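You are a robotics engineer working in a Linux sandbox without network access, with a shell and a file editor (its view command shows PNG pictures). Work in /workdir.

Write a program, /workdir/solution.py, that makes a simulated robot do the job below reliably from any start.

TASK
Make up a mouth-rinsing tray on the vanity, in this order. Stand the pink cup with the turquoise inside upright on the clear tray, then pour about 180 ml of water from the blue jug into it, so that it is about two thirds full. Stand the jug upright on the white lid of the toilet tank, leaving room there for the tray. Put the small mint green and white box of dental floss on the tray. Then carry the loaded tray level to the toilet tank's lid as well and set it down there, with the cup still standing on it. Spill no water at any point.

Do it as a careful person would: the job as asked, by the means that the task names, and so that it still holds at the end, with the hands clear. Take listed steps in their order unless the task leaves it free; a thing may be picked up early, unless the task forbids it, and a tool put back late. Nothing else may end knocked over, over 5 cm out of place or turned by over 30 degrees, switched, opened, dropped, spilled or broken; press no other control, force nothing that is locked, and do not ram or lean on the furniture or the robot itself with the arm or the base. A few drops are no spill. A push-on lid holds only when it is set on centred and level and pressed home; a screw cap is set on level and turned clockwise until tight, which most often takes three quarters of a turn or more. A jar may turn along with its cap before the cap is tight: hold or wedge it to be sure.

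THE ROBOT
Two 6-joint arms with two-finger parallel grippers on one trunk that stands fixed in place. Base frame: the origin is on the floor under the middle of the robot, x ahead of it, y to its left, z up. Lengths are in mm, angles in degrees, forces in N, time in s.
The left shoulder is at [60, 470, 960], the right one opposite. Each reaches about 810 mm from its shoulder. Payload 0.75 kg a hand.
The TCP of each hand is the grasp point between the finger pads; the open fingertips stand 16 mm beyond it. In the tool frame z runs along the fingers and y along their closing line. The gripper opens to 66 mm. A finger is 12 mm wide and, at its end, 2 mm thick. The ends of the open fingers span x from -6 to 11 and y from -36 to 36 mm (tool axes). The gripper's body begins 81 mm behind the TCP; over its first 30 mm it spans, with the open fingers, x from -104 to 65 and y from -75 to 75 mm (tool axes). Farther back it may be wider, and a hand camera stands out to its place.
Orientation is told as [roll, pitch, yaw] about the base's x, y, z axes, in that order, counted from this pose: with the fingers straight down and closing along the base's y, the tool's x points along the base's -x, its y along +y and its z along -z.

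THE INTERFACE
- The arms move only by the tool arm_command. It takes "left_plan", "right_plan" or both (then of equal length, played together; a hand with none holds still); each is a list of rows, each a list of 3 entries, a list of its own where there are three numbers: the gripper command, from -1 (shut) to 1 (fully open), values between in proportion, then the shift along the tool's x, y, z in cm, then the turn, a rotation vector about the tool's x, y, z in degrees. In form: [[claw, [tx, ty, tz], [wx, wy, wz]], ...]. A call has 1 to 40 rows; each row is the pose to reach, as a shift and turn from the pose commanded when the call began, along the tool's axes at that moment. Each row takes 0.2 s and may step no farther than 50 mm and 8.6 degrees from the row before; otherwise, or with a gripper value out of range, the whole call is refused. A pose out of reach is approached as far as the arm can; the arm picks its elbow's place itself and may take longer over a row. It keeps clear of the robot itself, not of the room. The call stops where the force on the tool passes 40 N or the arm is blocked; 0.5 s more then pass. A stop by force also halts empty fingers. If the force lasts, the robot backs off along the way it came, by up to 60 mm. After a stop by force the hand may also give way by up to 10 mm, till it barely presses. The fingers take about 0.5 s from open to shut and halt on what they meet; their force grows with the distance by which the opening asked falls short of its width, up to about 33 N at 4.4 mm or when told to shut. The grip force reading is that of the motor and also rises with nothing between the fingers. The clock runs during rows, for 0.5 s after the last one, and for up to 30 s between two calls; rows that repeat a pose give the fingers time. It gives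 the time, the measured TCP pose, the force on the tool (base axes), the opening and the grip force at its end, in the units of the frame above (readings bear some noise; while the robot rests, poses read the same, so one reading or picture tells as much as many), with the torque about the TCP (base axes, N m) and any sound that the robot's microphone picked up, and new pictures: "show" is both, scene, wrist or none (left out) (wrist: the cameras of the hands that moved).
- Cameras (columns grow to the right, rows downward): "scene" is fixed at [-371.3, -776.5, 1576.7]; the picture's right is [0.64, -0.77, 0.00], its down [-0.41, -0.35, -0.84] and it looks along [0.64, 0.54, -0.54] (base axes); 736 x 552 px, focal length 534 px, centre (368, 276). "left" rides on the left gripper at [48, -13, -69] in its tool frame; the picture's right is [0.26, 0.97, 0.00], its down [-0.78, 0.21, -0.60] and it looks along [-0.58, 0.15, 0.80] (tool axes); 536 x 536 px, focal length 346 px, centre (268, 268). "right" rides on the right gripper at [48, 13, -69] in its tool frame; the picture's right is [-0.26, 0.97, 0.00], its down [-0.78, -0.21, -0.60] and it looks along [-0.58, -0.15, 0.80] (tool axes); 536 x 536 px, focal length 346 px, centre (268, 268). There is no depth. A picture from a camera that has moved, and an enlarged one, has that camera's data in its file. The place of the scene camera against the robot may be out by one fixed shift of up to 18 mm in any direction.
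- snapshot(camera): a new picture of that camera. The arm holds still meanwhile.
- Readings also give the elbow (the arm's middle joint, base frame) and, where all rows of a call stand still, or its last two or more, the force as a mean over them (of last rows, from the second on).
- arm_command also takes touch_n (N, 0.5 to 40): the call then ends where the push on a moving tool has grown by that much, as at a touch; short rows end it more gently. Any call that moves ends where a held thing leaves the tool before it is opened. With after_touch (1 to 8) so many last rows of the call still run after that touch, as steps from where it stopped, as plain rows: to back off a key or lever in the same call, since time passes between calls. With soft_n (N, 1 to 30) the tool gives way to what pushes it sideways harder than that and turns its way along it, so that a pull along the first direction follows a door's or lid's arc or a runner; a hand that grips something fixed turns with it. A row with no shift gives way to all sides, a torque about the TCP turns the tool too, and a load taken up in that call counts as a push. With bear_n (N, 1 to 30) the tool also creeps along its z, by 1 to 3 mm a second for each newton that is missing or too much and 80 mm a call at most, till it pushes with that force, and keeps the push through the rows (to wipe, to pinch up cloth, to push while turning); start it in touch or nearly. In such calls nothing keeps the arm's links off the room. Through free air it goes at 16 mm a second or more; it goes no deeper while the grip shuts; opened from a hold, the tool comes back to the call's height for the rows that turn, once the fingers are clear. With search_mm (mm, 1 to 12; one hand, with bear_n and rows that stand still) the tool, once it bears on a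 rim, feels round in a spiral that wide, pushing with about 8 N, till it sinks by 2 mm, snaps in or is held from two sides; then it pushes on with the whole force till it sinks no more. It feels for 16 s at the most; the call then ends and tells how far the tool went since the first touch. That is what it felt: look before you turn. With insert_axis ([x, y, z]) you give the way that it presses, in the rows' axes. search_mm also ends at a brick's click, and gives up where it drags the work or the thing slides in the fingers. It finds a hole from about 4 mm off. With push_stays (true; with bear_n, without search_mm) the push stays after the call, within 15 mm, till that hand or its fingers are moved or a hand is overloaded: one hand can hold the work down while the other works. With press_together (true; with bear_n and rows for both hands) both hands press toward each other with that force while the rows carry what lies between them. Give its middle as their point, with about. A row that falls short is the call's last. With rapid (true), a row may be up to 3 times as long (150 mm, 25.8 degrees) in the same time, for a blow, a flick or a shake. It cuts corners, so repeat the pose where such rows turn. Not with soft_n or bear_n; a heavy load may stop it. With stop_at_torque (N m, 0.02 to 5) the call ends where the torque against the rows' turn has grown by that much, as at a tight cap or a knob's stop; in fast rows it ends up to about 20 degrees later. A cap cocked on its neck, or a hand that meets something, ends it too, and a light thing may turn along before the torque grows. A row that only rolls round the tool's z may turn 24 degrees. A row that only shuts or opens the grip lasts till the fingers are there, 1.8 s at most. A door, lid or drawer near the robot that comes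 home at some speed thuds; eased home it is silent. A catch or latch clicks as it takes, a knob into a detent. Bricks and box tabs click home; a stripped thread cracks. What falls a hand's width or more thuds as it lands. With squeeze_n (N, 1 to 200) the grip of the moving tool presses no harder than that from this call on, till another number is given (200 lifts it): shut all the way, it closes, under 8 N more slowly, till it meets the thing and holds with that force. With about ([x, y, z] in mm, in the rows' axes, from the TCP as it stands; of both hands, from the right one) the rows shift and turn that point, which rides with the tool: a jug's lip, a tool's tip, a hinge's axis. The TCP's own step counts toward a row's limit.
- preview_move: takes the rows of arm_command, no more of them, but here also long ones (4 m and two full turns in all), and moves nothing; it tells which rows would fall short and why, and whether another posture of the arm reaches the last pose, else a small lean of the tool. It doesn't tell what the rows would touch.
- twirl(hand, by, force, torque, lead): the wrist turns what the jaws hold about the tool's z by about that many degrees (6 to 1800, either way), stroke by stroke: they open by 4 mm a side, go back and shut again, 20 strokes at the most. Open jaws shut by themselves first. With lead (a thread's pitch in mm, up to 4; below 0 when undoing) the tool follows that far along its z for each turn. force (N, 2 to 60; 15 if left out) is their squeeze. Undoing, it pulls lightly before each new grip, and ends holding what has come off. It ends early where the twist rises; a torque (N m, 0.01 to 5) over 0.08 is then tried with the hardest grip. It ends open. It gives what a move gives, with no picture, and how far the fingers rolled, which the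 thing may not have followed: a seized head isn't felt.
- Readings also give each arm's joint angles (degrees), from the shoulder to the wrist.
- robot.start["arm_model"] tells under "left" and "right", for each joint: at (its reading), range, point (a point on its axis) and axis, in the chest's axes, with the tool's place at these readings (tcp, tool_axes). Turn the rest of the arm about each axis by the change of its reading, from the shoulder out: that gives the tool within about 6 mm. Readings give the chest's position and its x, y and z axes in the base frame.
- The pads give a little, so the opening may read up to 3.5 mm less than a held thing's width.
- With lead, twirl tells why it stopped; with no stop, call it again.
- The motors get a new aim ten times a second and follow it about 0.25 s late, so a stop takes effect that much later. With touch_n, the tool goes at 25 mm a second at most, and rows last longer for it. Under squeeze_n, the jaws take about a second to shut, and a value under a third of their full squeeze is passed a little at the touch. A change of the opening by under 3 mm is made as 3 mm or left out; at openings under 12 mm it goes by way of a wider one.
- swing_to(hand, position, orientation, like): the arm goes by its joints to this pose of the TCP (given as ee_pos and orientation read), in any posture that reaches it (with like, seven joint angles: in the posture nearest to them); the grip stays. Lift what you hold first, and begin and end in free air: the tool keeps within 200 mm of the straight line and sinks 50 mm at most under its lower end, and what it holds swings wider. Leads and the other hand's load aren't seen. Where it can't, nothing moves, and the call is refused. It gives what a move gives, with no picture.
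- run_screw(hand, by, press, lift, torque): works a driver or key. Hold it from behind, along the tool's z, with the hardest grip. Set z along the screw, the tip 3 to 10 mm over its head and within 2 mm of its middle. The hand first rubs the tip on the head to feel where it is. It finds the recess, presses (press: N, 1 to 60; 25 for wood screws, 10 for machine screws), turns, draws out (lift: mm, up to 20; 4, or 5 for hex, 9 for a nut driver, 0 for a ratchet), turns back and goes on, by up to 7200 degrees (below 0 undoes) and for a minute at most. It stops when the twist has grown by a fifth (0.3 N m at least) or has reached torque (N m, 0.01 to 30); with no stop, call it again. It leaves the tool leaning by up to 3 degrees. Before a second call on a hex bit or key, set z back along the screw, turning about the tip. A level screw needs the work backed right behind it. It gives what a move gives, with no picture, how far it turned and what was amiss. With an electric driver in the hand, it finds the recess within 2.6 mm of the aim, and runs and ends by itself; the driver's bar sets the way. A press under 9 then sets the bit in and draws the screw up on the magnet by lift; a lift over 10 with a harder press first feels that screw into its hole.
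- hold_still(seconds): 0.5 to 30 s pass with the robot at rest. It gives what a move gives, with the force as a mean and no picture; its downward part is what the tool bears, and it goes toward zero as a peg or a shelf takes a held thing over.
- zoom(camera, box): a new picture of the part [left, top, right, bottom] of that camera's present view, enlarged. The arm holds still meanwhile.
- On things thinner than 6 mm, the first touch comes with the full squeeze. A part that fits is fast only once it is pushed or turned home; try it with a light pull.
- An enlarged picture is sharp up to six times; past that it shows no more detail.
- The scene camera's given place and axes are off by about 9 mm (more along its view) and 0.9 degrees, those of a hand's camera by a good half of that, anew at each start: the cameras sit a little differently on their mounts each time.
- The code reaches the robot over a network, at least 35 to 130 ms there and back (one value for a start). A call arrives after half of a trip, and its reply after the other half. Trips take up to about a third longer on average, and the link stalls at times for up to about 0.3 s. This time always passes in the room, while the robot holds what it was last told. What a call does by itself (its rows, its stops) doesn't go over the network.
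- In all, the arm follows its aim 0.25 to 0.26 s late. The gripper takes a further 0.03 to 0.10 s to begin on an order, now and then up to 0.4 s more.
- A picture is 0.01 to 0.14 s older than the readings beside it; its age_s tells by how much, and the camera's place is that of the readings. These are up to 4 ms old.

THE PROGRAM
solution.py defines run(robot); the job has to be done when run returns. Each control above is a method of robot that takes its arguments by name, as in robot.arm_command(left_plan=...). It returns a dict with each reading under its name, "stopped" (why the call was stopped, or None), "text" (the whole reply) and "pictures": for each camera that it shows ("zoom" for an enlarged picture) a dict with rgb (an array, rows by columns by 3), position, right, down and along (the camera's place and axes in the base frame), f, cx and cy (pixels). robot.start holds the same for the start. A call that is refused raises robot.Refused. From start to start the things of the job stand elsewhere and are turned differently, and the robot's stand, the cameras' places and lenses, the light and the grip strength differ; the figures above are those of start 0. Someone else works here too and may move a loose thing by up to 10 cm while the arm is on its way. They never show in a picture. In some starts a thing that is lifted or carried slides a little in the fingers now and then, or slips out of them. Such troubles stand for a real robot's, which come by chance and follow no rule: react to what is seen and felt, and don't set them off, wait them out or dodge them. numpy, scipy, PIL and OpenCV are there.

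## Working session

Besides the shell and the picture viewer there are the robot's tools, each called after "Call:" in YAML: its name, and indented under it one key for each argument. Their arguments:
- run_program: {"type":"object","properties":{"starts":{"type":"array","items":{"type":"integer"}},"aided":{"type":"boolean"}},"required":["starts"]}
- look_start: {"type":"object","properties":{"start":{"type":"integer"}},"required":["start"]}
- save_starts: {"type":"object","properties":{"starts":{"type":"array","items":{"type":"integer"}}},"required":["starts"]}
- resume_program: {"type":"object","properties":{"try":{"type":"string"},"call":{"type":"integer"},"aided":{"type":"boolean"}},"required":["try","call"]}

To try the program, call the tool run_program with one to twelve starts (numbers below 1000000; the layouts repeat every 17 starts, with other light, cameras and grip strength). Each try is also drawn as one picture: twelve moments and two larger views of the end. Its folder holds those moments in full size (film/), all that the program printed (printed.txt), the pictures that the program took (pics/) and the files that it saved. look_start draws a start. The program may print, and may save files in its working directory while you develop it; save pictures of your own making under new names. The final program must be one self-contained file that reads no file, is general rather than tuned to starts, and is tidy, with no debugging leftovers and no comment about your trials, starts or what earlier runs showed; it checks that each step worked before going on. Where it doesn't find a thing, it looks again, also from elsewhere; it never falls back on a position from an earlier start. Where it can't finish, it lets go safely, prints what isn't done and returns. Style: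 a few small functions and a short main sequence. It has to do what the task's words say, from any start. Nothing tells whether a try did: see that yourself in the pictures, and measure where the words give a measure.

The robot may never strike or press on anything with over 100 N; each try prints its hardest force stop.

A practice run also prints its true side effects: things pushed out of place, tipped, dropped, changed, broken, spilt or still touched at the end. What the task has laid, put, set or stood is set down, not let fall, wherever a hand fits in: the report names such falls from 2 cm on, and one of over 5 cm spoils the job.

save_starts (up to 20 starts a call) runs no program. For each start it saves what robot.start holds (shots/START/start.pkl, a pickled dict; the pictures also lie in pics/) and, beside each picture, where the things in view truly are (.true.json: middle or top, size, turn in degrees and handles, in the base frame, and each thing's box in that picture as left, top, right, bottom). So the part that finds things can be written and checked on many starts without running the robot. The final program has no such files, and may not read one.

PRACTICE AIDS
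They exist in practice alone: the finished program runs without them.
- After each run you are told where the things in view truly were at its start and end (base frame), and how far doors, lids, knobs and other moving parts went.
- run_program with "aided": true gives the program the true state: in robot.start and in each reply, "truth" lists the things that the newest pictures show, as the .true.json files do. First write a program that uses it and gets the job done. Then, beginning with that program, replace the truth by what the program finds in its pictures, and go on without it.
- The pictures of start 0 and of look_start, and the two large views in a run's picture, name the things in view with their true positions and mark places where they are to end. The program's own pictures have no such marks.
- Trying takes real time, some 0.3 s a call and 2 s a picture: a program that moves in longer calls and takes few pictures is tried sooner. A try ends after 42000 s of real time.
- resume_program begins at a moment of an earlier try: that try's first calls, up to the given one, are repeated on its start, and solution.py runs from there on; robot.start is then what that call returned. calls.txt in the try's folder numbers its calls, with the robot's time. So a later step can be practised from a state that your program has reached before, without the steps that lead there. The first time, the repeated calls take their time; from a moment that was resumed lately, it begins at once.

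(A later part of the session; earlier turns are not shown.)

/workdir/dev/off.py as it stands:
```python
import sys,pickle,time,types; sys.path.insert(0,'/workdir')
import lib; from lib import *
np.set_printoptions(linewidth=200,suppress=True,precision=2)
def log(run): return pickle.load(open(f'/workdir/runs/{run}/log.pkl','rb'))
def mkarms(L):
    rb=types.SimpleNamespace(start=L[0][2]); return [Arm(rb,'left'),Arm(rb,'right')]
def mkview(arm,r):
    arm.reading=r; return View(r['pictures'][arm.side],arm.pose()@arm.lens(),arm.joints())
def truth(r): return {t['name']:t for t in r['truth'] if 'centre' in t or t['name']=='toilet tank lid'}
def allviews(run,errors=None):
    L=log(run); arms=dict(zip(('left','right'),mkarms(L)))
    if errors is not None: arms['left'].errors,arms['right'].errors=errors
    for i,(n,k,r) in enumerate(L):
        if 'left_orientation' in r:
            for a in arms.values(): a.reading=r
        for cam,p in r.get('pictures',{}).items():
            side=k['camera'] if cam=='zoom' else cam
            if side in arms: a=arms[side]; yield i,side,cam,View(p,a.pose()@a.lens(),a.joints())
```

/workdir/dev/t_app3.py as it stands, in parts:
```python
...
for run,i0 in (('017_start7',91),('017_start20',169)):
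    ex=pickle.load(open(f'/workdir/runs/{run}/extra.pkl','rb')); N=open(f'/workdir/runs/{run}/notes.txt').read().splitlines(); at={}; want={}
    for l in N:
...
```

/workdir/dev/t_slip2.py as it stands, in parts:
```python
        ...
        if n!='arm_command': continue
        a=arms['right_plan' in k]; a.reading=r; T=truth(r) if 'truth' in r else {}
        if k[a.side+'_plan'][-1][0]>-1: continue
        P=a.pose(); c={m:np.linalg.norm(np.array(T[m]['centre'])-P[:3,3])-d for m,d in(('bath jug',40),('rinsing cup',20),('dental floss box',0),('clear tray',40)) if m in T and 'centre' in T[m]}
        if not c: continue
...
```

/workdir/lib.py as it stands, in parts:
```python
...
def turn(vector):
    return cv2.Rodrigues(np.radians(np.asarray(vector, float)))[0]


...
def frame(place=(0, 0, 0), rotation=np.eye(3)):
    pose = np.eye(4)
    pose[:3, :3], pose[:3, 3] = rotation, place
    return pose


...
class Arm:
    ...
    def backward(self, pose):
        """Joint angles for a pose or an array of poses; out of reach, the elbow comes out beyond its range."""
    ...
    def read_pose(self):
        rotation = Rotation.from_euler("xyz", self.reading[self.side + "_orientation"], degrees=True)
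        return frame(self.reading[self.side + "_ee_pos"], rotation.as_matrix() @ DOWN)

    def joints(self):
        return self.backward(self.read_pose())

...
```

View /workdir/pics/m.png

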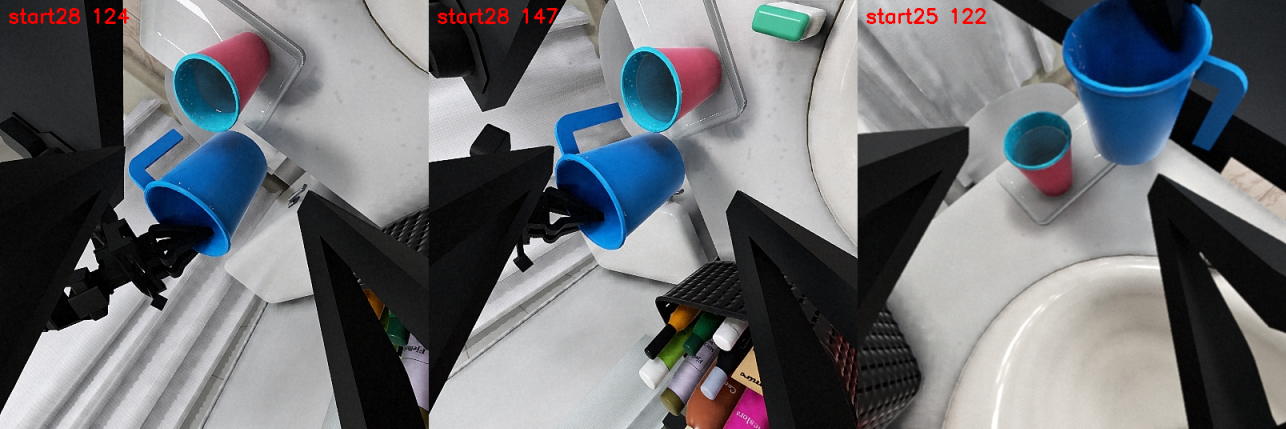

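```bash
cd /workdir/dev && cat > t_lip.py <<'P'
from off import *
import re,subprocess
from t_tau import jac
ims=[]
for run in sys.argv[1:]:
    N=open(f'/workdir/runs/{run}/notes.txt').read(); L=log(run); E=L[-1][2] 
    pours=[int(x) for x in re.findall(r'\[(\d+) \d+s\] pour',N)]; waters=[(int(a),float(b)) for a,b in re.findall(r'\[(\d+) \d+s\] water ([\d.]+)',N)]
    for p,(w,ml) in zip(pours,waters):
        a=mkarms(L)[1]; out=[]
        for i in (p,p+1):
            a.reading=L[i][2]; T=truth(L[i][2]); j=T['bath jug']; out.append(j['tilt'])
        cup=np.array(truth(L[w][2])['rinsing cup']['centre']); 
        k=L[p+1][1]['right_plan']; a.reading=L[p][2]; q0=a.joints(); P=a.read_pose(); Q=a.backward(np.array([P@frame(np.array(t)*10,turn(w_)) for c,t,w_ in k]))
        top=np.abs(Q-q0).sum(1).argmax()
        print(run,f'{ml:.0f}ml tilt',out,'q0',q0.round(),'dq',(Q[top]-q0).round(),'rows',len(k),'dt',round(L[p+1][2]['clock']-L[p][2]['clock'],1))
        im=np.ascontiguousarray(L[w][2]['pictures']['left']['rgb'][:400]); cv2.putText(im,f'{run[4:]} {ml:.0f}',(10,390),0,.8,(255,0,0),2); ims.append(im)
while len(ims)%3: ims.append(0*ims[0])
M=np.vstack([np.hstack(ims[k:k+3]) for k in range(0,len(ims),3)]); cv2.imwrite('/workdir/pics/m.png',cv2.resize(M[...,::-1],None,fx=.85,fy=.85,interpolation=cv2.INTER_AREA))
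P
python3 t_lip.py 016_start2 018_start22 018_start20 021_start7 021_start13 025_start15 026_start31 026_start25 026_start28 2>&1 | tail -12
```

```text
016_start2 181ml tilt [46, 39] q0 [  73.   28.   85.  -58.   90. -118.] dq [  5.  16. -11. -15.  17.  -7.] rows 18 dt 4.2
018_start22 171ml tilt [47, 39] q0 [ 63.  25.  83. -53.  59.  13.] dq [  9.   9.  -6. -19.  17.   4.] rows 18 dt 4.1
018_start20 178ml tilt [46, 39] q0 [ 67.  22.  89. -51.  74.  25.] dq [  7.  15. -12. -14.  19.  -4.] rows 18 dt 4.2
021_start7 183ml tilt [47, 39] q0 [  70.   39.   67.  -62.   80. -128.] dq [  6.  11.  -7. -19.  14.  -3.] rows 18 dt 4.3
021_start13 182ml tilt [46, 39] q0 [  65.   37.   67.  -59.   86. -127.] dq [  6.  14. -12. -18.  15.  -8.] rows 18 dt 4.2
025_start15 178ml tilt [46, 39] q0 [ 49.  37.  65.  52.  62. -29.] dq [-8.  8. -3. 23. 13. -4.] rows 18 dt 4.2
026_start31 177ml tilt [47, 39] q0 [ 48.  31.  82.  72.  63. -61.] dq [-7.  8. -2. 20. 16. -4.] rows 18 dt 4.2
026_start25 184ml tilt [47, 39] q0 [ 46.  27.  89.  64.  68. -58.] dq [-7.  9. -2. 18. 17. -4.] rows 18 dt 4.2
026_start28 155ml tilt [46, 39] q0 [  69.   38.   67.  -58.   78. -137.] dq [  6.  13. -16. -16.  17. -11.] rows 18 dt 4.2
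026_start28 190ml tilt [58, 56] q0 [  72.   40.   73.  -76.   77. -123.] dq [  3.   9.  -4. -10.   9.  -3.] rows 6 dt 1.8
```

View /workdir/pics/m.png

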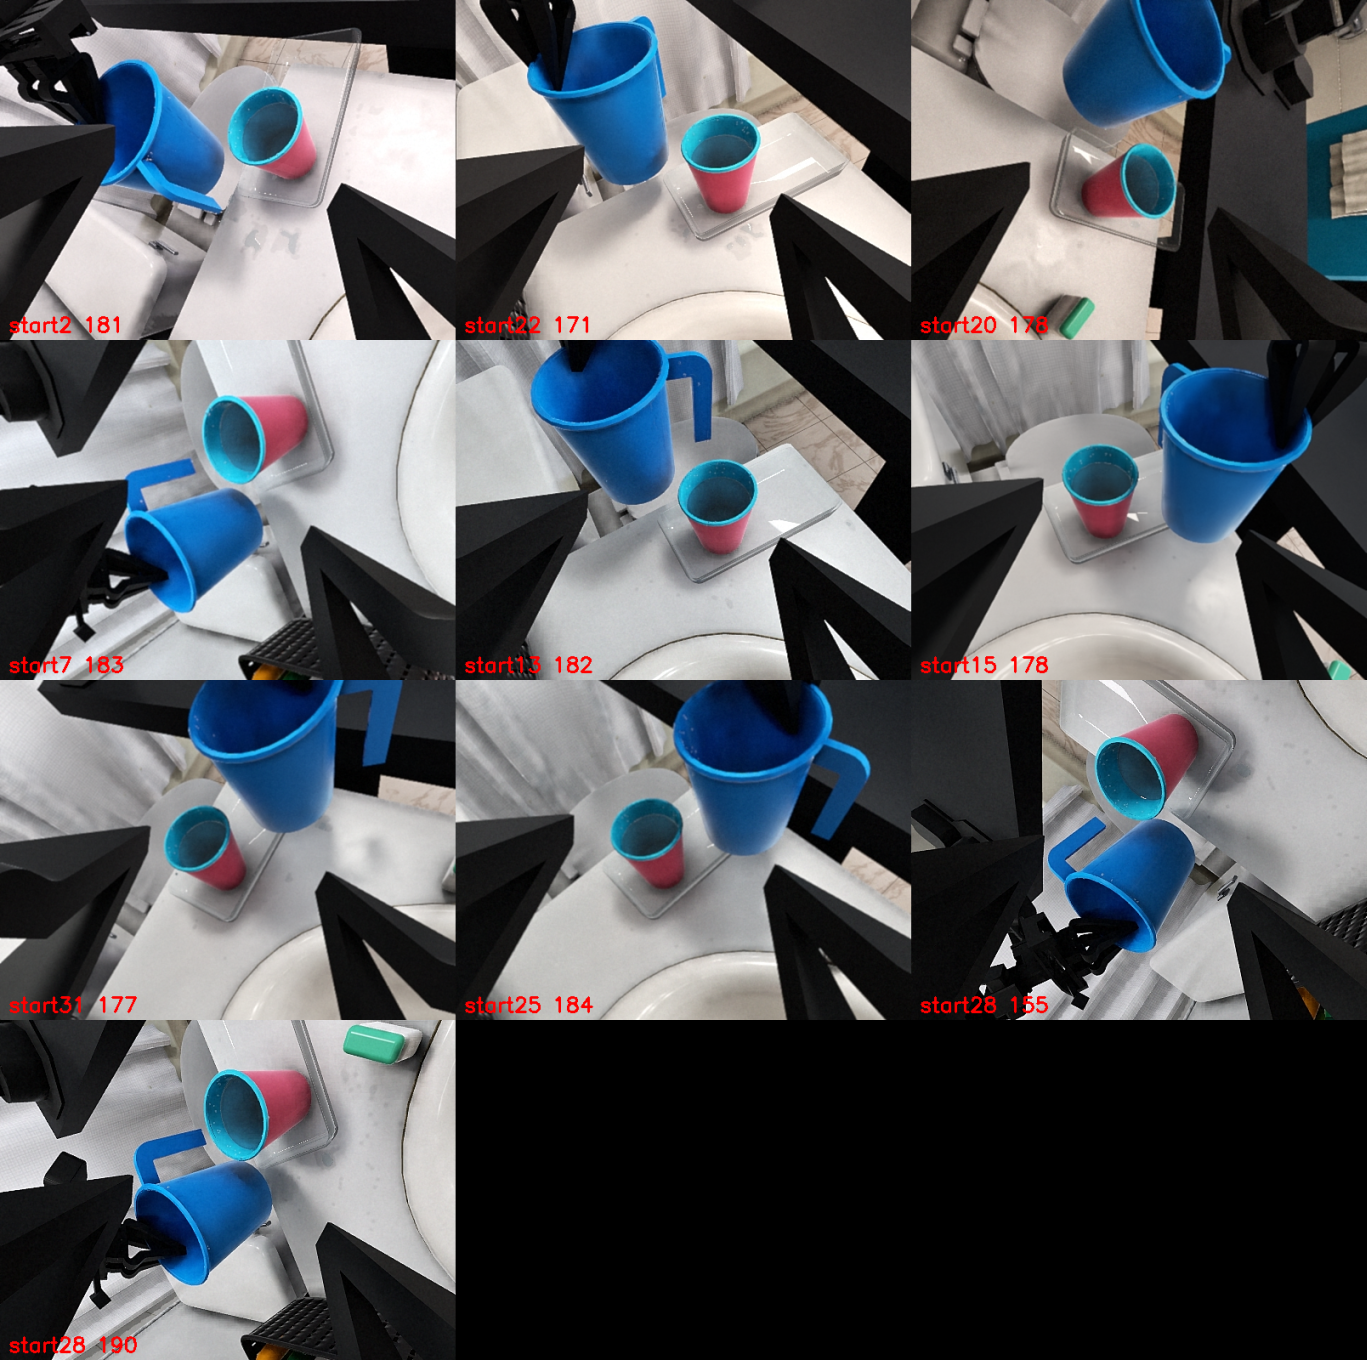

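```bash
cd /workdir/dev && cat > t_moved.py <<'P'
from off import *
for run in sys.argv[1:]:
    L=log(run); last={}; out=[]; arms=mkarms(L)
    for i,(n,k,r) in enumerate(L):
        if 'left_ee_pos' in r: R=r
        for m,t in (truth(r) if 'truth' in r else {}).items():
            if 'centre' not in t: continue
            c=np.array(t['centre']); near=min(np.linalg.norm(c-R[s+'_ee_pos']) for s in('left','right') if R[s+'_width']<50) if min(R['left_width'],R['right_width'])<50 else 999
            if m in last and np.linalg.norm(c-last[m][0])>15 and near>200 and last[m][1]>200 and m in('rinsing cup','bath jug','clear tray','dental floss box'): out.append(f"{m} {last[m][2]}->{i} {c-last[m][0]}")
            last[m]=c,near,i
    print(run,out)
P
python3 t_moved.py 016_start2 018_start22 018_start20 021_start7 021_start13 021_start12 021_start15 026_start29 026_start31 026_start25 026_start28 004_start1 004_start4; grep -h misfit ../runs/*/notes.txt | awk '{printf "%.1f ",$4}'
```

```text
016_start2 []
018_start22 []
018_start20 []
021_start7 []
021_start13 []
021_start12 []
021_start15 []
026_start29 []
026_start31 []
026_start25 []
026_start28 []
004_start1 []
004_start4 []
2.1 2.3 2.1 1.9 2.3 2.5 2.5 2.3 2.1 2.3 2.0 2.2 2.2 1.9 1.6 1.8 2.3 1.8 1.6 1.9 1.7 1.9 2.1 2.1 1.9 2.0 2.0 2.5 2.0 2.5 2.5 
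```

```bash
cd /workdir && cat build.sh && wc -l src/*.py && cat src/a_geometry.py src/b_arm.py
```

```text
#!/bin/bash
cd /workdir; python3 - <<'P'
import glob
open('lib.py','w').write('\n\n'.join(open(f).read().rstrip('\n')+'\n' for f in sorted(glob.glob('src/*.py'))))
P
  104 src/a_geometry.py
  198 src/b_arm.py
  215 src/c_sight.py
  187 src/d_find.py
  219 src/e_plan.py
  242 src/f_grip.py
   71 src/g_pour.py
  208 src/h_job.py
 1444 total
"""Make up a mouth-rinsing tray: cup on the tray, water in the cup, jug and tray to the toilet tank.

Lengths are in mm, angles in degrees, poses are 4 x 4 matrices. The arms are first calibrated
from their own pictures; from then on every pose is a true pose in the room.
"""
import itertools
from dataclasses import dataclass, replace

import cv2
import numpy as np
from scipy.ndimage import gaussian_filter1d, map_coordinates
from scipy.optimize import brentq, least_squares
from scipy.spatial.distance import cdist
from scipy.spatial.transform import Rotation

X, Y, Z = np.eye(3)


class Trouble(Exception):
    """A step cannot be finished."""


# ---------------------------------------------------------------- geometry

def unit(v):
    return np.asarray(v, float) / np.linalg.norm(v)


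def turn(vector):
    return cv2.Rodrigues(np.radians(np.asarray(vector, float)))[0]


def turn_vector(rotation):
    return np.degrees(Rotation.from_matrix(rotation).as_rotvec())


def frame(place=(0, 0, 0), rotation=np.eye(3)):
    pose = np.eye(4)
    pose[:3, :3], pose[:3, 3] = rotation, place
    return pose


def inverse(pose):
    return frame(-pose[:3, 3] @ pose[:3, :3], pose[:3, :3].T)


def apply(pose, points):
    return np.asarray(points, float) @ pose[:3, :3].T + pose[:3, 3]


def shifted(pose, by):
    return frame(by) @ pose


def raised(pose, by):
    return shifted(pose, by * Z)


def backed(pose, by):
    return pose @ frame([0, 0, -by])


def spun(angle):
    return frame(rotation=turn(angle * Z))


def heading(angle):
    return np.array([np.cos(np.radians(angle)), np.sin(np.radians(angle)), 0.0])


def bearing(v):
    return np.degrees(np.arctan2(v[1], v[0]))


def wrapped(angle, period=360):
    return (angle + period / 2) % period - period / 2


def axes(z, x):
    """The rotation with this z axis and its x axis as near to x as can be."""
    z = unit(z)
    x = unit(x - z * (x @ z))
    return np.c_[x, np.cross(z, x), z]


def tilt(pose):
    return np.degrees(np.arccos(np.clip(pose[2, 2], -1, 1)))


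def apart(a, b):
    """Horizontal distance between two poses."""
    return np.linalg.norm(a[:2, 3] - b[:2, 3])


def upright(pose, height):
    """The pose stood straight, with its origin at a height."""
    return frame([*pose[:2, 3], height]) @ spun(bearing(pose[:, 0]))


def line(a, b, step, swing):
    """Poses after a up to b, no more than step (mm) and swing (degrees) from each other."""
    shift, twist = b[:3, 3] - a[:3, 3], turn_vector(b[:3, :3] @ a[:3, :3].T)
    count = int(max(np.linalg.norm(shift) / step, np.linalg.norm(twist) / swing)) + 1
    return [frame(b[:3, 3] - t * shift, turn(-t * twist) @ b[:3, :3]) for t in np.arange(count)[::-1] / count]
# ---------------------------------------------------------------- the arms

# The elbow is kept well bent: a straight arm reads its own friction as a great force, and stops.
JOINT_RANGE = np.array([[-170, 170], [-95, 68], [40, 156], [-170, 170], [12, 123], [-170, 170]])
STRETCHED = 58.0
FRICTION = np.array([0.1, 0.15, 0.25, 0.05, 0.1, 0.0])  # how far each joint trails its command
FLANGE = np.array([[0, 0, 1.0], [0, 1, 0], [-1, 0, 0]])
DOWN = np.diag([-1.0, 1, -1])
# Expected size of an arm's errors: joint zeros, place and lean of its foot, place and turn of its camera.
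ERROR_SIZE = np.array([1, 1, 1, 2.5, 2.5, 3, 6, 6, 8, 0.4, 0.4, 6, 6, 6, 0.5, 0.5, 0.5])
OPEN = 66.0


class Arm:
    """One arm: its kinematics with their calibrated errors, and its motions."""

    def __init__(self, robot, side):
        self.robot, self.side, self.reading = robot, side, robot.start
        self.sign = 1 if side == "right" else -1
        self.shoulder = np.array([60.0, -470 * self.sign, 960])
        along = unit([-0.5767, -0.1528 * self.sign, 0.8025])
        self.mount = frame([48, 13 * self.sign, -69], axes(along, np.array([-0.256 * self.sign, 0.9667, 0])))
        self.errors = np.zeros(len(ERROR_SIZE))
        self.aim = self.read_pose()         # the pose last commanded
        self.goal = self.joints()           # the joint angles last asked for
        self.way = np.zeros(6)              # which way each joint last went
        self.sag, self.drag = np.zeros(6), 0.0      # what has been learnt of the joints' give, and the rising shoulder's
        self.opening = OPEN
        self.hold = None                    # what the fingers hold, and how

    def forward(self, q):
        s = self.sign
        upper = turn(s * q[0] * Z) @ turn(q[1] * Y)
        fore = upper @ turn((q[2] - 90) * Y)
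        hand = fore @ turn(s * q[3] * X) @ turn(q[4] * Y) @ turn(s * q[5] * X)
        return frame(self.shoulder + upper @ [60, 0, 300] + 300 * fore[:, 0] + 200 * hand[:, 0], hand @ FLANGE)

    def backward(self, pose):
        """Joint angles for a pose or an array of poses; out of reach, the elbow comes out beyond its range."""
        x, y, z = np.moveaxis(pose[..., :3, 3] - 200 * pose[..., :3, 2] - self.shoulder, -1, 0)
        upper, crook = np.hypot(60, 300), np.arctan2(60, 300)
        span = np.clip(np.sqrt(x * x + y * y + z * z), 10, upper + 299.9)
        swing, lift = np.arctan2(y, x), np.arctan2(np.hypot(x, y), z) - crook
        lift = lift - np.arccos((upper ** 2 + span ** 2 - 300 ** 2) / (2 * upper * span))
        elbow = np.pi + crook - np.arccos((upper ** 2 + 300 ** 2 - span ** 2) / (600 * upper))
        fore = Rotation.from_euler("ZY", np.stack([swing, lift + elbow - np.pi / 2], -1)).as_matrix()
        m = np.swapaxes(fore, -1, -2) @ pose[..., :3, :3] @ FLANGE.T
        q = np.stack([swing, lift, elbow, np.arctan2(m[..., 1, 0], -m[..., 2, 0]),
                      np.arccos(np.clip(m[..., 0, 0], -1, 1)), np.arctan2(m[..., 0, 1], m[..., 0, 2])], -1)
        return np.degrees(q) * [self.sign, 1, 1, self.sign, 1, self.sign]

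    def foot(self, errors):
        return frame(self.shoulder + errors[6:9], turn([*errors[9:11], 0])) @ frame(-self.shoulder)

    def lens(self, errors=None):
        """The camera in the tool's frame."""
        errors = self.errors if errors is None else errors
        return frame(self.mount[:3, 3] + errors[11:14], turn(errors[14:]) @ self.mount[:3, :3])

    def pose_at(self, q, errors=None):
        errors = self.errors if errors is None else errors
        return self.foot(errors) @ self.forward(q + errors[:6])

    def joints_for(self, pose):
        return self.backward(inverse(self.foot(self.errors)) @ pose) - self.errors[:6]

    def leeway(self, pose):
        """By how many degrees the most strained joint is within its range at this pose."""
        q = self.joints_for(pose)
        return np.minimum(q - JOINT_RANGE[:, 0], JOINT_RANGE[:, 1] - q).min(-1)

    def read_pose(self):
        rotation = Rotation.from_euler("xyz", self.reading[self.side + "_orientation"], degrees=True)
        return frame(self.reading[self.side + "_ee_pos"], rotation.as_matrix() @ DOWN)

    def joints(self):
        return self.backward(self.read_pose())

    def pose(self):
        return self.pose_at(self.joints())

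    def goal_pose(self):
        return self.pose_at(self.goal)

    def width(self):
        return self.reading[self.side + "_width"]

    def send(self, aims, **options):
        """Play commanded poses as rows, in as many calls as it takes."""
        for first in range(0, len(aims), 40):
            steps = [inverse(self.aim) @ aim for aim in aims[first:first + 40]]
            rows = [[2 * self.opening / OPEN - 1, (s[:3, 3] / 10).tolist(), turn_vector(s[:3, :3]).tolist()]
                    for s in steps]
            self.reading = self.robot.arm_command(**{self.side + "_plan": rows}, **options)
            self.aim = aims[first + len(rows) - 1]
            if self.reading["stopped"] or "out of reach" in self.reading["text"]:
                self.aim, self.goal, self.drag = self.read_pose(), self.joints(), 0.0
                raise Trouble(f"the {self.side} arm was stopped: {self.reading['stopped'] or 'out of reach'}")

    def follow(self, path, retries=2):
        """Go through a list of joint angles, with sag and friction made up for."""
        aims = [self.aim]
        for q in path:
            self.way = np.clip(self.way + 6 * (q - self.goal), -1, 1)
            if q[2] < STRETCHED:
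                self.way[1:3] = self.way[1 + abs(q - self.goal)[1:3].argmax()]
            self.goal = q
            lead = self.sag + FRICTION * self.way
            lead[1] -= (1 - self.way[1]) / 2 * (1.2 + 1.1 * np.sin(np.radians(q[1])) + self.drag)
            aims += line(aims[-1], self.forward(q + lead), 48, 8.4)
        try:
            self.send(aims[1:])
        except Trouble as trouble:
            if not (retries and self.goal[2] < STRETCHED and "force" in str(trouble)):
                raise
            print('phantom stop', self.goal.round())
            self.follow(path[cdist(path, [self.goal]).argmin():], retries - 1)

    def bent(self, q, shoulder, elbow=0.0, swing=0.0):
        """The pose that a posture comes to as shoulder and elbow bend, while the hand only swings about the upright."""
        rotation = turn(swing * Z) @ self.pose_at(q)[:3, :3]
        wrist = apply(self.pose_at(q + [0, shoulder, elbow, 0, 0, 0]), -200 * Z)
        return frame(wrist + 200 * rotation[:, 2], rotation)

    def in_turns(self, path):
        """The path with shoulder and elbow taking turns, by a higher way, where a stretched arm draws in or out.

        Moving against each other there, they would read their friction as a force that stops the arm.
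        """
        def strained(row):
            return row[1][2] < STRETCHED and np.prod((row[1] - row[0])[1:3]) < -2e-3

        def lifted(q, shoulder):
            return self.joints_for(self.bent(q, shoulder - q[1]))

        def ramp(a, b):
            return np.linspace(a, b, 1 + int(np.ceil(abs(b - a))))[1:]

        rows = []
        for is_strained, pairs in itertools.groupby(zip([self.goal, *path], path), strained):
            starts, ends = zip(*pairs)
            first, last, top = starts[0], ends[-1], min(starts[0][1], ends[-1][1])
            if is_strained:
                ends = ([lifted(first, angle) for angle in ramp(first[1], top)] + [lifted(q, top) for q in ends]
                        + [lifted(last, angle) for angle in ramp(top, last[1])])
            rows += ends
        return rows

    def move(self, *poses, step=25, swing=5):
        """Go along straight lines through the poses, starting and ending gently."""
        corners = [self.goal_pose(), *poses]
        fine = [p for a, b in zip(corners, corners[1:]) for p in line(a, b, step / 8, swing / 8)]
        self.follow(self.in_turns(self.joints_for(np.array(fine)[eased(len(fine))])))

    def miss(self):
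        return self.pose()[:3, 3] - self.goal_pose()[:3, 3]

    def learn(self):
        """Take note of how far the joints, moving freely, have stayed off their goal."""
        miss = self.goal - self.joints()
        if self.way[1] < 0:
            self.drag, miss[1] = np.clip(self.drag - miss[1], -1.5, 3 * (self.goal[2] > STRETCHED)), 0
        self.sag = np.clip(self.sag + 0.9 * miss, -3, 3)

    def settle(self, within=2.0):
        """Take out what the soft joints have left of the way to the goal."""
        for _ in range(5):
            miss = self.goal - self.joints()
            if np.linalg.norm(self.miss()) < within and abs(miss).max() < 0.6 or self.goal[2] < STRETCHED:
                break
            self.learn()
            self.way[:3] = np.where(abs(miss) > 0.12, np.sign(miss), self.way)[:3]
            self.follow([self.goal])

    def relax(self):
        """Stop pushing and lifting: the goal becomes the pose that the arm has got to."""
        self.goal, self.way, self.sag, self.drag = self.joints(), np.zeros(6), np.zeros(6), 0.0
        self.follow([self.goal])

    def grip(self, opening, squeeze=200):
        """Set the fingers and return the width that they came to."""
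        self.opening = opening
        self.send([self.aim] * 5, squeeze_n=squeeze)
        return self.width()

    def look(self):
        picture = self.robot.snapshot(camera=self.side)["pictures"][self.side]
        return View(picture, self.pose() @ self.lens(), self.joints())


def eased(count):
    """Indices into count fine steps, up to eight at a time, with a slow start and end."""
    done, pace, indices = 0, 0, []
    while done < count:
        pace = int(min(pace + 2, 8, max(1, 1.5 * np.sqrt(count - done)), count - done))
        done += pace
        indices.append(done - 1)
    return indices
```

```bash
cd /workdir && cat src/c_sight.py src/d_find.py
```

```text
# ---------------------------------------------------------------- the things

VANITY_TOP = 780.0          # the room's frame is tied to the top of the vanity
VANITY = frame([400, 130, VANITY_TOP])      # about its middle
AROUND = np.array([heading(a) for a in np.arange(0, 360, 5.0)])


def ring(radius, height):
    return radius * AROUND + height * Z


class Vessel:
    """A round, tapering vessel with a rim. Its frame has its origin under the middle of its foot."""

    def __init__(self, name, foot, top, rim, height, bevel, hues, inside):
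        self.name, self.foot, self.top, self.rim, self.height, self.hues = name, foot, top, rim, height, hues
        self.inside = inside            # inner radius at the bottom and at the top, and the bottom's height
        self.parts = [np.vstack([ring(foot - bevel, 0), ring(foot, bevel), ring(top, height - 4)]),
                      np.vstack([ring(rim, height - 3), ring(rim, height)])]
        self.points = np.vstack([ring(foot + (rim - foot) * t, height * t)[::4] for t in np.linspace(0, 1, 4)])
        self.flare = np.degrees(np.arctan2(top - foot, height - 4))


CUP = Vessel("cup", 26.8, 37.3, 38.3, 90, 0.1, [(175, 203), (325, 360)], (25.0, 35.8, 3))
JUG = Vessel("jug", 44.7, 55.6, 59.3, 125, 2.3, [(197, 228)], (42.5, 53.5, 3))
VESSELS = {"cup": CUP, "jug": JUG}


# ---------------------------------------------------------------- seeing

LOOSE = (20, 20, 15, 6, 6, 0.01)            # how far a fit may shift and turn a thing
STANDING = (20, 20, 2, 0.1, 0.1, 0.01)


class View:
    """A picture with its camera's pose and the joint angles that it was taken at."""

    def __init__(self, picture, camera, joints=None):
        self.camera, self.joints, self.focal = camera, joints, picture["f"]
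        self.centre = np.array([picture["cx"], picture["cy"]]) - 0.5
        rgb = picture["rgb"].astype(np.float32)
        pale = rgb[(np.ptp(rgb, axis=2) < 0.2 * rgb.max(2)) & (rgb.max(2) > 110)]
        white = np.median(pale, axis=0) if len(pale) > 2000 else np.ones(3, np.float32)
        self.rgb = rgb * (white.mean() / white)
        self.hsv = cv2.cvtColor(cv2.GaussianBlur(self.rgb, (0, 0), 0.7), cv2.COLOR_RGB2HSV)
        self.dark = (self.hsv[..., 2] < 60) & (self.hsv[..., 2] * self.hsv[..., 1] < 16)

    def project(self, points):
        local = apply(inverse(self.camera), points)
        return self.centre + self.focal * local[..., :2] / np.maximum(local[..., 2:], 1)

    def onto(self, pixels, height):
        """Where the pixels' rays meet a level plane."""
        rays = np.c_[(pixels - self.centre) / self.focal, np.ones(len(pixels))] @ self.camera[:3, :3].T
        return self.camera[:3, 3] + rays * (height - self.camera[2, 3]) / rays[:, 2:]

    def coloured(self, hues):
        hue, saturation, value = np.moveaxis(self.hsv, 2, 0)
        return np.any([(hue >= a) & (hue <= b) for a, b in hues], axis=0) & (saturation > 0.27) & (value > 30)

    def evidence(self, hues):
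        """Per pixel: 1 where it has one of the hues, -1 where it has not, 0 where it is too dark to tell."""
        return np.where(self.coloured(hues), 1.0, np.where(self.dark, 0.0, -1.0))


def sample(image, pixels, outside=0.0, order=1):
    return map_coordinates(image, [pixels[..., 1], pixels[..., 0]], order=order, cval=outside, output=float)


def outline(view, parts):
    """Points on the silhouette of a union of convex parts, and their outward normals in the picture."""
    hulls, found = [], []
    for corners in parts:
        pixels = view.project(corners)
        order = cv2.convexHull(pixels.astype(np.float32), returnPoints=False)[:, 0]
        order = np.r_[order, order[0]]
        sides = np.diff(pixels[order], axis=0)
        lengths = np.linalg.norm(sides, axis=1) + 1e-9
        hulls.append((corners[order], pixels[order[:-1]], sides[:, ::-1] * [1, -1] / lengths[:, None], lengths))
    for corners, _, normals, lengths in hulls:
        ends = np.r_[0, np.cumsum(lengths)]
        marks = np.linspace(0, ends[-1], int(np.clip(ends[-1] / 4, 24, 300)), endpoint=False)
        points = np.stack([np.interp(marks, ends, c) for c in corners.T], axis=1)
        pixels, free = view.project(points), np.ones(len(marks), bool)
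        for other, starts, others_normals, _ in hulls:
            if other is not corners:
                free &= ((pixels[:, None] - starts) * others_normals).sum(2).max(1) > 1
        found.append((points[free], normals[np.searchsorted(ends, marks, "right") - 1][free]))
    return np.vstack([f[0] for f in found]), np.vstack([f[1] for f in found])


def edges(view, paint, pixels, normals, reach):
    """Where the paint ends along each normal. Returns the offsets, which were found, which could be seen."""
    offsets = np.arange(-reach - 2, reach + 2.1, 0.5)
    probes = pixels[:, None] + normals[:, None] * offsets[:, None]
    fall = -2 * gaussian_filter1d(sample(paint, probes), 1.6, axis=1, order=1)
    rows, best = np.arange(len(pixels)), np.clip(fall.argmax(1), 1, len(offsets) - 2)
    before, peak, after = (fall[rows, best + k] for k in (-1, 0, 1))
    at = offsets[best] + 0.25 * (before - after) / np.minimum(before - 2 * peak + after, -1e-6)
    hidden = sample(view.dark, probes, outside=1, order=0) > 0
    seen = ~(hidden & ((abs(offsets) <= 2) | (abs(offsets - at[:, None]) <= 2.5))).any(1)
    return at, seen & (peak > 5) & (abs(at) < reach), seen


def fit_outline(view, paint, parts, pose, slack, reaches=(14, 10, 6, 4, 3, 3)):
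    """Fit a pose to a silhouette. slack: how far it may shift and turn along its own axes.

    Returns the pose, the information matrix of those six freedoms and the share of the outline that fits.
    """
    start, prior, moved = pose, np.diag(1 / np.square(slack)), np.zeros(6)
    for reach in reaches:
        points, normals = outline(view, [apply(pose, part) for part in parts])
        pixels = view.project(points)
        at, found, seen = edges(view, paint, pixels, normals, reach)
        local = apply(inverse(pose), points)
        nudges = [frame(0.01 * d[:3], turn(0.01 * d[3:])) for d in np.eye(6)]
        slopes = np.stack([((view.project(apply(pose @ n, local)) - pixels) * normals).sum(1) for n in nudges], 1) * 100
        step = np.zeros(6)
        for _ in range(6):
            weights = found / (1 + ((at - slopes @ step) / (reach / 5)) ** 2) / (reach / 3) ** 2
            information = slopes.T @ (slopes * weights[:, None]) + prior
            step = np.linalg.solve(information, slopes.T @ (weights * at) - prior @ moved)
        moved += step
        pose = start @ frame(moved[:3], turn(moved[3:]))
    fitting = found & (abs(at - slopes @ step) < 1)
    return pose, information, fitting.sum() / max(seen.sum(), np.clip(0.35 * len(seen), 20, 50))


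def vessel_paint(view, vessel):
    red, green, blue = np.moveaxis(view.rgb, 2, 0)
    return np.maximum(blue - red, 0) if vessel is JUG else abs(green - red)


def best_place(view, evidence, parts, places):
    """The one of the places where the shape has its colour just inside its silhouette and not outside."""
    best, best_score = None, 0.15
    mouth = parts[-1][::9] * [0.8, 0.8, 1]
    for cell in np.unique(places // 100, axis=0):
        near = places[(places // 100 == cell).all(1)]
        near = near[sample(evidence, view.project(near[:, None] + mouth), order=0).mean(1) > 0]
        if len(near) == 0 or apply(inverse(view.camera), near.mean(0) + mouth.mean(0))[2] < 90:
            continue
        points, normals = outline(view, [part + near.mean(0) for part in parts])
        pixels = view.project(points[::3] + (near - near.mean(0))[:, None])
        inner, outer = (sample(evidence, pixels + k * normals[::3], order=0) for k in (-5, 5))
        scores = np.minimum(inner, -outer).mean(1) + 0.2 * inner.mean(1)
        if scores.max() > best_score:
            best, best_score = near[scores.argmax()], scores.max()
    return best


def sight_vessel(view, vessel, near=VANITY, span=370, slack=LOOSE):
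    """The pose and information matrix of a vessel that stands within span of the pose near, or None."""
    steps = np.arange(-span, span + 1, min(5, span / 10))
    places = near[:3, 3] + np.array([[x, y, 0] for x in steps for y in steps])
    for place in (best_place(view, view.evidence(vessel.hues), vessel.parts, places), near[:3, 3]):
        if place is not None:
            pose, information, share = fit_outline(view, vessel_paint(view, vessel), vessel.parts, frame(place), slack)
            if share > 0.6:
                return pose, information
    return None


# ---------------------------------------------------------------- calibration

FINGER_CORNERS = np.array([[7.5, -33.7, 17.2], [7.5, 33.7, 17.2]])    # of the open fingers, in the tool's frame


def finger_corners(arm, views):
    """The pixels of the two fingers' corners, from what stays dark in all views."""
    dark = (np.max([v.rgb.max(2) for v in views], axis=0) < 110).astype(np.uint8)
    labels = cv2.connectedComponents(dark)[1]
    ways = [(0.3, -0.95), (-0.68, -0.73)] if arm.side == "right" else [(0.68, -0.73), (-0.3, -0.95)]
    corners = []
    for border, way in zip((labels[240:400, 0], labels[240:400, -1]), ways):
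        rows, columns = np.nonzero(labels == np.bincount(border[border > 0], minlength=1).argmax())
        pixels = np.c_[columns, rows]
        corners.append(pixels[(pixels @ way).argmax()])
    return np.array(corners, float)


def calibrate(arms, views):
    """Fit the arms' errors to their views of the standing cup and jug. Returns the typical misfit."""
    sightings = []
    for (k, arm), (j, vessel) in itertools.product(enumerate(arms), enumerate((CUP, JUG))):
        for view in views[arm.side]:
            if found := sight_vessel(view, vessel):
                spread = np.linalg.inv(found[1])[:5, :5] + np.diag([0.3, 0.3, 0.3, 0.1, 0.1]) ** 2
                sightings.append((k, j, view.joints, inverse(view.camera) @ found[0], found[0][:2, 3],
                                  np.linalg.cholesky(np.linalg.inv(spread)).T))
    if any(sum(s[:2] == key for s in sightings) < 2 for key in itertools.product((0, 1), (0, 1))):
        return np.inf
    corners = [finger_corners(arm, views[arm.side]) for arm in arms]
    lens = views["left"][0]

    def misfits(values):
        places, errors = values[:4].reshape(2, 2), values[4:].reshape(2, -1)
        rows = []
        for k, j, joints, seen, _, weight in sightings:
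            back = inverse(arms[k].pose_at(joints, errors[k]) @ arms[k].lens(errors[k]) @ seen)
            rows.append(weight @ np.r_[apply(back, [*places[j], VANITY_TOP]), np.degrees([-back[1, 2], back[0, 2]])])
        for arm, error, pixels in zip(arms, errors, corners):
            local = apply(inverse(arm.lens(error)), FINGER_CORNERS)
            rows += [(lens.centre + lens.focal * local[:, :2] / local[:, 2:] - pixels).ravel() / 1.5, error / ERROR_SIZE]
        return np.concatenate(rows)

    places = [np.median([s[4] for s in sightings if s[1] == j], axis=0) for j in (0, 1)]
    values = np.concatenate(places + [arm.errors for arm in arms])
    for loss in ("soft_l1", "cauchy"):
        values = least_squares(misfits, values, loss=loss, f_scale=2.5, max_nfev=30).x
    for arm, errors in zip(arms, values[4:].reshape(2, -1)):
        arm.errors = errors
        for view in views[arm.side]:
            view.camera = arm.pose_at(view.joints) @ arm.lens()
    return np.percentile(np.linalg.norm(misfits(values)[:5 * len(sightings)].reshape(-1, 5), axis=1), 85)
# ---------------------------------------------------------------- telling where things stand

TRAY_SIZE, TRAY_FLOOR = np.array([200.0, 105, 28]), 4.0
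TANK_SIZE, TANK_TOP = np.array([222.0, 520]), 720.0
FLOSS_SIZE = np.array([42.0, 18, 48])
MINT = [(140, 174)]
HANDLE = np.array([[r, 0, 117] for r in range(66, 90, 4)] + [[87, 0, z] for z in range(45, 117, 6)], float)


def slab(length, width, corner, low, high):
    """Corner points of a box whose upright edges are rounded."""
    flat = corner * AROUND[1::3] + np.sign(AROUND[1::3]) * [length / 2 - corner, width / 2 - corner, 0]
    return np.vstack([flat + low * Z, flat + high * Z])


FLOSS_LID = np.vstack([slab(31 + 2 * out, 7 + 2 * out, out, 41.3 - up, 42.7 + up)
                       for out, up in 5.25 * AROUND[0:19:6, :2]])


def grid(length, width, height):
    return np.array([[x * length, y * width, height] for x in np.linspace(-0.5, 0.5, 7) for y in np.linspace(-0.5, 0.5, 7)])


def from_above(view, image, middle, span, scale):
    """An image laid out on the level plane through middle, scale mm to the cell, x across and y down."""
    steps = scale * np.arange(-round(span / scale), round(span / scale) + 1)
    points = middle + steps[None, :, None] * X + steps[:, None, None] * Y
    return sample(image, view.project(points)).astype(np.float32)


def edge_fields(view, layer, middle, span, scale):
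    """Seen from above: which way lines run (as a doubled angle), and which way the layer's image rises."""
    fine = from_above(view, view.hsv[..., 2], middle, span, scale / 2)
    down, across = np.gradient(cv2.GaussianBlur(fine, (0, 0), 0.7) - cv2.GaussianBlur(fine, (0, 0), 3))
    moments = cv2.GaussianBlur(np.dstack([across ** 2 - down ** 2, 2 * across * down, across ** 2 + down ** 2]), (0, 0), 2)
    lines = (moments[..., :2] / (moments[..., 2:] + 0.12))[::2, ::2]
    image, usable = (from_above(view, a, middle, span, scale) for a in layer(view))
    slopes = 4 * np.dstack(np.gradient(cv2.GaussianBlur(image, (0, 0), 1.4))[::-1])
    weights = cv2.erode(usable, np.ones((7, 7))) / np.hypot(np.linalg.norm(slopes, axis=2), 1)
    return np.dstack([lines, slopes * weights[..., None]])


def find_rectangle(views, layer, middle, span, size, yaws, scale):
    """The level rectangle within span of middle that has a line along each side, and stands out inside of these.

    layer: gives an image of a view in which it stands out, and the part to go by. Returns a pose and a score.
    """
    reach = scale * round((span + np.hypot(*size) / 2) / scale + 8)
    fields = [edge_fields(view, layer, middle, reach, scale) for view in views]
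    count, best = len(fields[0]), (-np.inf,)
    half = np.round(np.asarray(size) / 2 / scale).astype(int)
    within = np.hypot(*(np.mgrid[:count, :count] - count // 2)) * scale <= span
    for yaw in yaws:
        spin, total = cv2.getRotationMatrix2D((count // 2, count // 2), yaw, 1), 1.0 * within
        turned = np.array([cv2.warpAffine(field, spin, (count, count)) for field in fields])
        for k in range(4):
            out, twice = (heading(n * (yaw + 90 * k))[:2].astype(np.float32) for n in (1, 2))
            edge = (np.maximum(turned[..., :2] @ twice, 0) ** 2 * (0.15 - turned[..., 2:] @ out)).mean(0)
            side = cv2.blur(np.rot90(edge, k).copy(), (1, int(0.8 * half[1 - k % 2]) * 2 + 1))
            total *= (np.rot90(np.roll(side, -half[k % 2], 1), -k).clip(0) + 0.01) ** 0.25
        row, column = np.unravel_index(total.argmax(), total.shape)
        if total[row, column] > best[0]:
            offset = (np.array([column, row, count // 2]) - count // 2) * scale
            best = total[row, column], frame(middle, turn(yaw * Z)) @ frame(offset)
    return best[1], best[0]


def tint_layer(view):
    """How greenish the pale parts of a view are: the clear tray shows by its tint."""
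    tint = np.log(view.rgb[..., 1].clip(20) / view.rgb[..., 0].clip(20)).clip(-0.1, 0.1)
    return tint / 0.015, (view.hsv[..., 2] > 100) & (view.hsv[..., 1] < 0.25)


def bright_layer(view):
    fingers = cv2.morphologyEx(view.dark.astype(np.uint8), cv2.MORPH_OPEN, np.ones((9, 9)))
    return np.log(view.hsv[..., 2].clip(20)) / 0.1, 1 - fingers


def sight_tray(views, near, span):
    rim, yaws = raised(near, TRAY_SIZE[2]), np.arange(-90, 90, 2.0)
    for reach, scale in ((span, 2.0), (6, 0.8)):
        rim, score = find_rectangle(views, tint_layer, rim[:3, 3], reach, TRAY_SIZE[:2], yaws, scale)
        yaws = bearing(rim[:, 0]) + np.arange(-2, 2.1, 0.4)
        print('tray score', score)
    return raised(rim, -TRAY_SIZE[2]) if score > 0.15 else None


def sight_tank(views, near, span):
    edge, score = find_rectangle(views, bright_layer, near[:3, 3] - 5 * Z, span, TANK_SIZE, range(-10, 11), 2.5)
    print('tank score', score)
    return raised(edge, 5) if score > 0.2 else None


def sight_floss(view, near, span):
    """The pose of the foot of the standing floss box, by its mint green lid, or None."""
    paint = np.maximum(view.rgb[..., 1] - view.rgb[..., 0], 0)
    count, labels, stats, _ = cv2.connectedComponentsWithStats(view.coloured(MINT).astype(np.uint8))
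    for label in sorted(range(1, count), key=lambda k: -stats[k, cv2.CC_STAT_AREA])[:8]:
        points = view.onto(np.argwhere(labels == label)[:, ::-1], near[2, 3] + FLOSS_SIZE[2] - 4)[:, :2]
        if len(points) < 80 or np.linalg.norm(points.mean(0) - near[:2, 3]) > span + 10:
            continue
        spread, ways = np.linalg.eigh(np.cov(points.T))
        if 8 ** 2 < spread[1] < 18 ** 2:
            guess = frame([*points.mean(0), near[2, 3]], turn(bearing(ways[:, 1]) * Z))
            pose, _, share = fit_outline(view, paint, [FLOSS_LID], guess, (8, 8, 2, 0.1, 0.1, 20), (8, 6, 4, 3, 3))
            if share > 0.7:
                return pose
    return None


def handle_bearing(views, jug):
    """Which way the standing jug's handle points."""
    bearings = np.arange(-180, 180, 2.0)
    points = np.array([HANDLE @ turn(b * Z).T for b in bearings]) + jug[:3, 3]
    votes = 0
    for view in views:
        evidence = view.evidence(JUG.hues)
        body = view.project(apply(jug, np.vstack(JUG.parts))).astype(np.int32)
        cv2.fillConvexPoly(evidence, cv2.convexHull(body), 0)
        votes += sample(evidence, view.project(points)).mean(1)
    return bearings[gaussian_filter1d(votes, 1, mode="wrap").argmax()]


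def sight(name, views, near, span):
    """The pose of a thing that stands within span of the pose near, or None."""
    if name in ("tray", "tank"):
        return (sight_tray if name == "tray" else sight_tank)(views, near, span)
    if name == "floss":
        poses = [pose for view in views if (pose := sight_floss(view, near, span)) is not None]
    else:
        poses = [found[0] for view in views if (found := sight_vessel(view, VESSELS[name], near, span, STANDING))]
    if not poses:
        return None
    place = frame([*np.median(poses, axis=0)[:2, 3], near[2, 3]])
    yaw = bearing(near[:, 0])
    if name == "floss":
        yaw += wrapped(bearing(poses[-1][:, 0]) - yaw, 180)
    elif name == "jug" and len(views) > 1:
        yaw = handle_bearing(views, place)
    return place @ spun(yaw)


# ---------------------------------------------------------------- measuring water

def bore(vessel, height):
    bottom, top, floor = vessel.inside
    return np.interp(height, (floor, vessel.height), (bottom, top))


def volume(vessel, level):
    """The water (ml) in an upright vessel that is filled to a level."""
    heights = np.linspace(vessel.inside[2], level, 100)
    return np.pi * np.mean(bore(vessel, heights) ** 2) * np.ptp(heights) / 1000


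def capacity(angle):
    """The water (ml) that the jug keeps when it is tipped by an angle."""
    heights = np.linspace(JUG.inside[2], JUG.height, 100)
    radii = bore(JUG, heights)
    chord = np.clip((radii[-1] - (JUG.height - heights) / np.tan(np.radians(angle))) / radii, -1, 1)
    return np.mean(radii ** 2 * (np.arccos(chord) - chord * np.sqrt(1 - chord ** 2))) * np.ptp(heights) / 1000


def brim_angle(water):
    """How far the jug is tipped when this much water just reaches its lip."""
    return brentq(lambda angle: capacity(angle) - np.clip(water, 1, 850), 1, 89)


def water_line(view, vessel, pose):
    """The height at which the far inner wall of a vessel turns grey, or None if it shows no such line."""
    heights = np.arange(vessel.height - 6, 20, -0.25)
    wall = bore(vessel, heights)[:, None, None] * AROUND + heights[:, None, None] * Z
    eye = apply(inverse(pose), view.camera[:3, 3])
    mouth = wall + (eye - wall) * (vessel.height - wall[..., 2:]) / (eye[2] - wall[..., 2:])
    open_to_view = np.linalg.norm(mouth[..., :2], axis=2) < vessel.inside[1] - 3
    grey = (view.rgb[..., 0] + 3) / (view.rgb.max(2) + 10)
    steps = 10 * gaussian_filter1d(sample(grey, view.project(apply(pose, wall))), 4, axis=0, order=1)
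    scores = (steps.clip(-0.15, 0.15) * open_to_view).sum(1) / np.maximum(open_to_view.sum(1), 14)
    print('level', vessel.name, heights[scores.argmax()], scores.max().round(3), np.sort(scores[abs(heights - heights[scores.argmax()]) > 4])[-1].round(3))
    return heights[scores.argmax()] if scores.max() > 0.06 else None


def water_in(views, vessel, near):
    """The water (ml) in a standing vessel, or None."""
    lines = [water_line(view, vessel, found[0]) for view in views if (found := sight_vessel(view, vessel, near, 20))]
    lines = [height for height in lines if height is not None]
    return volume(vessel, np.median(lines)) if lines else None
```

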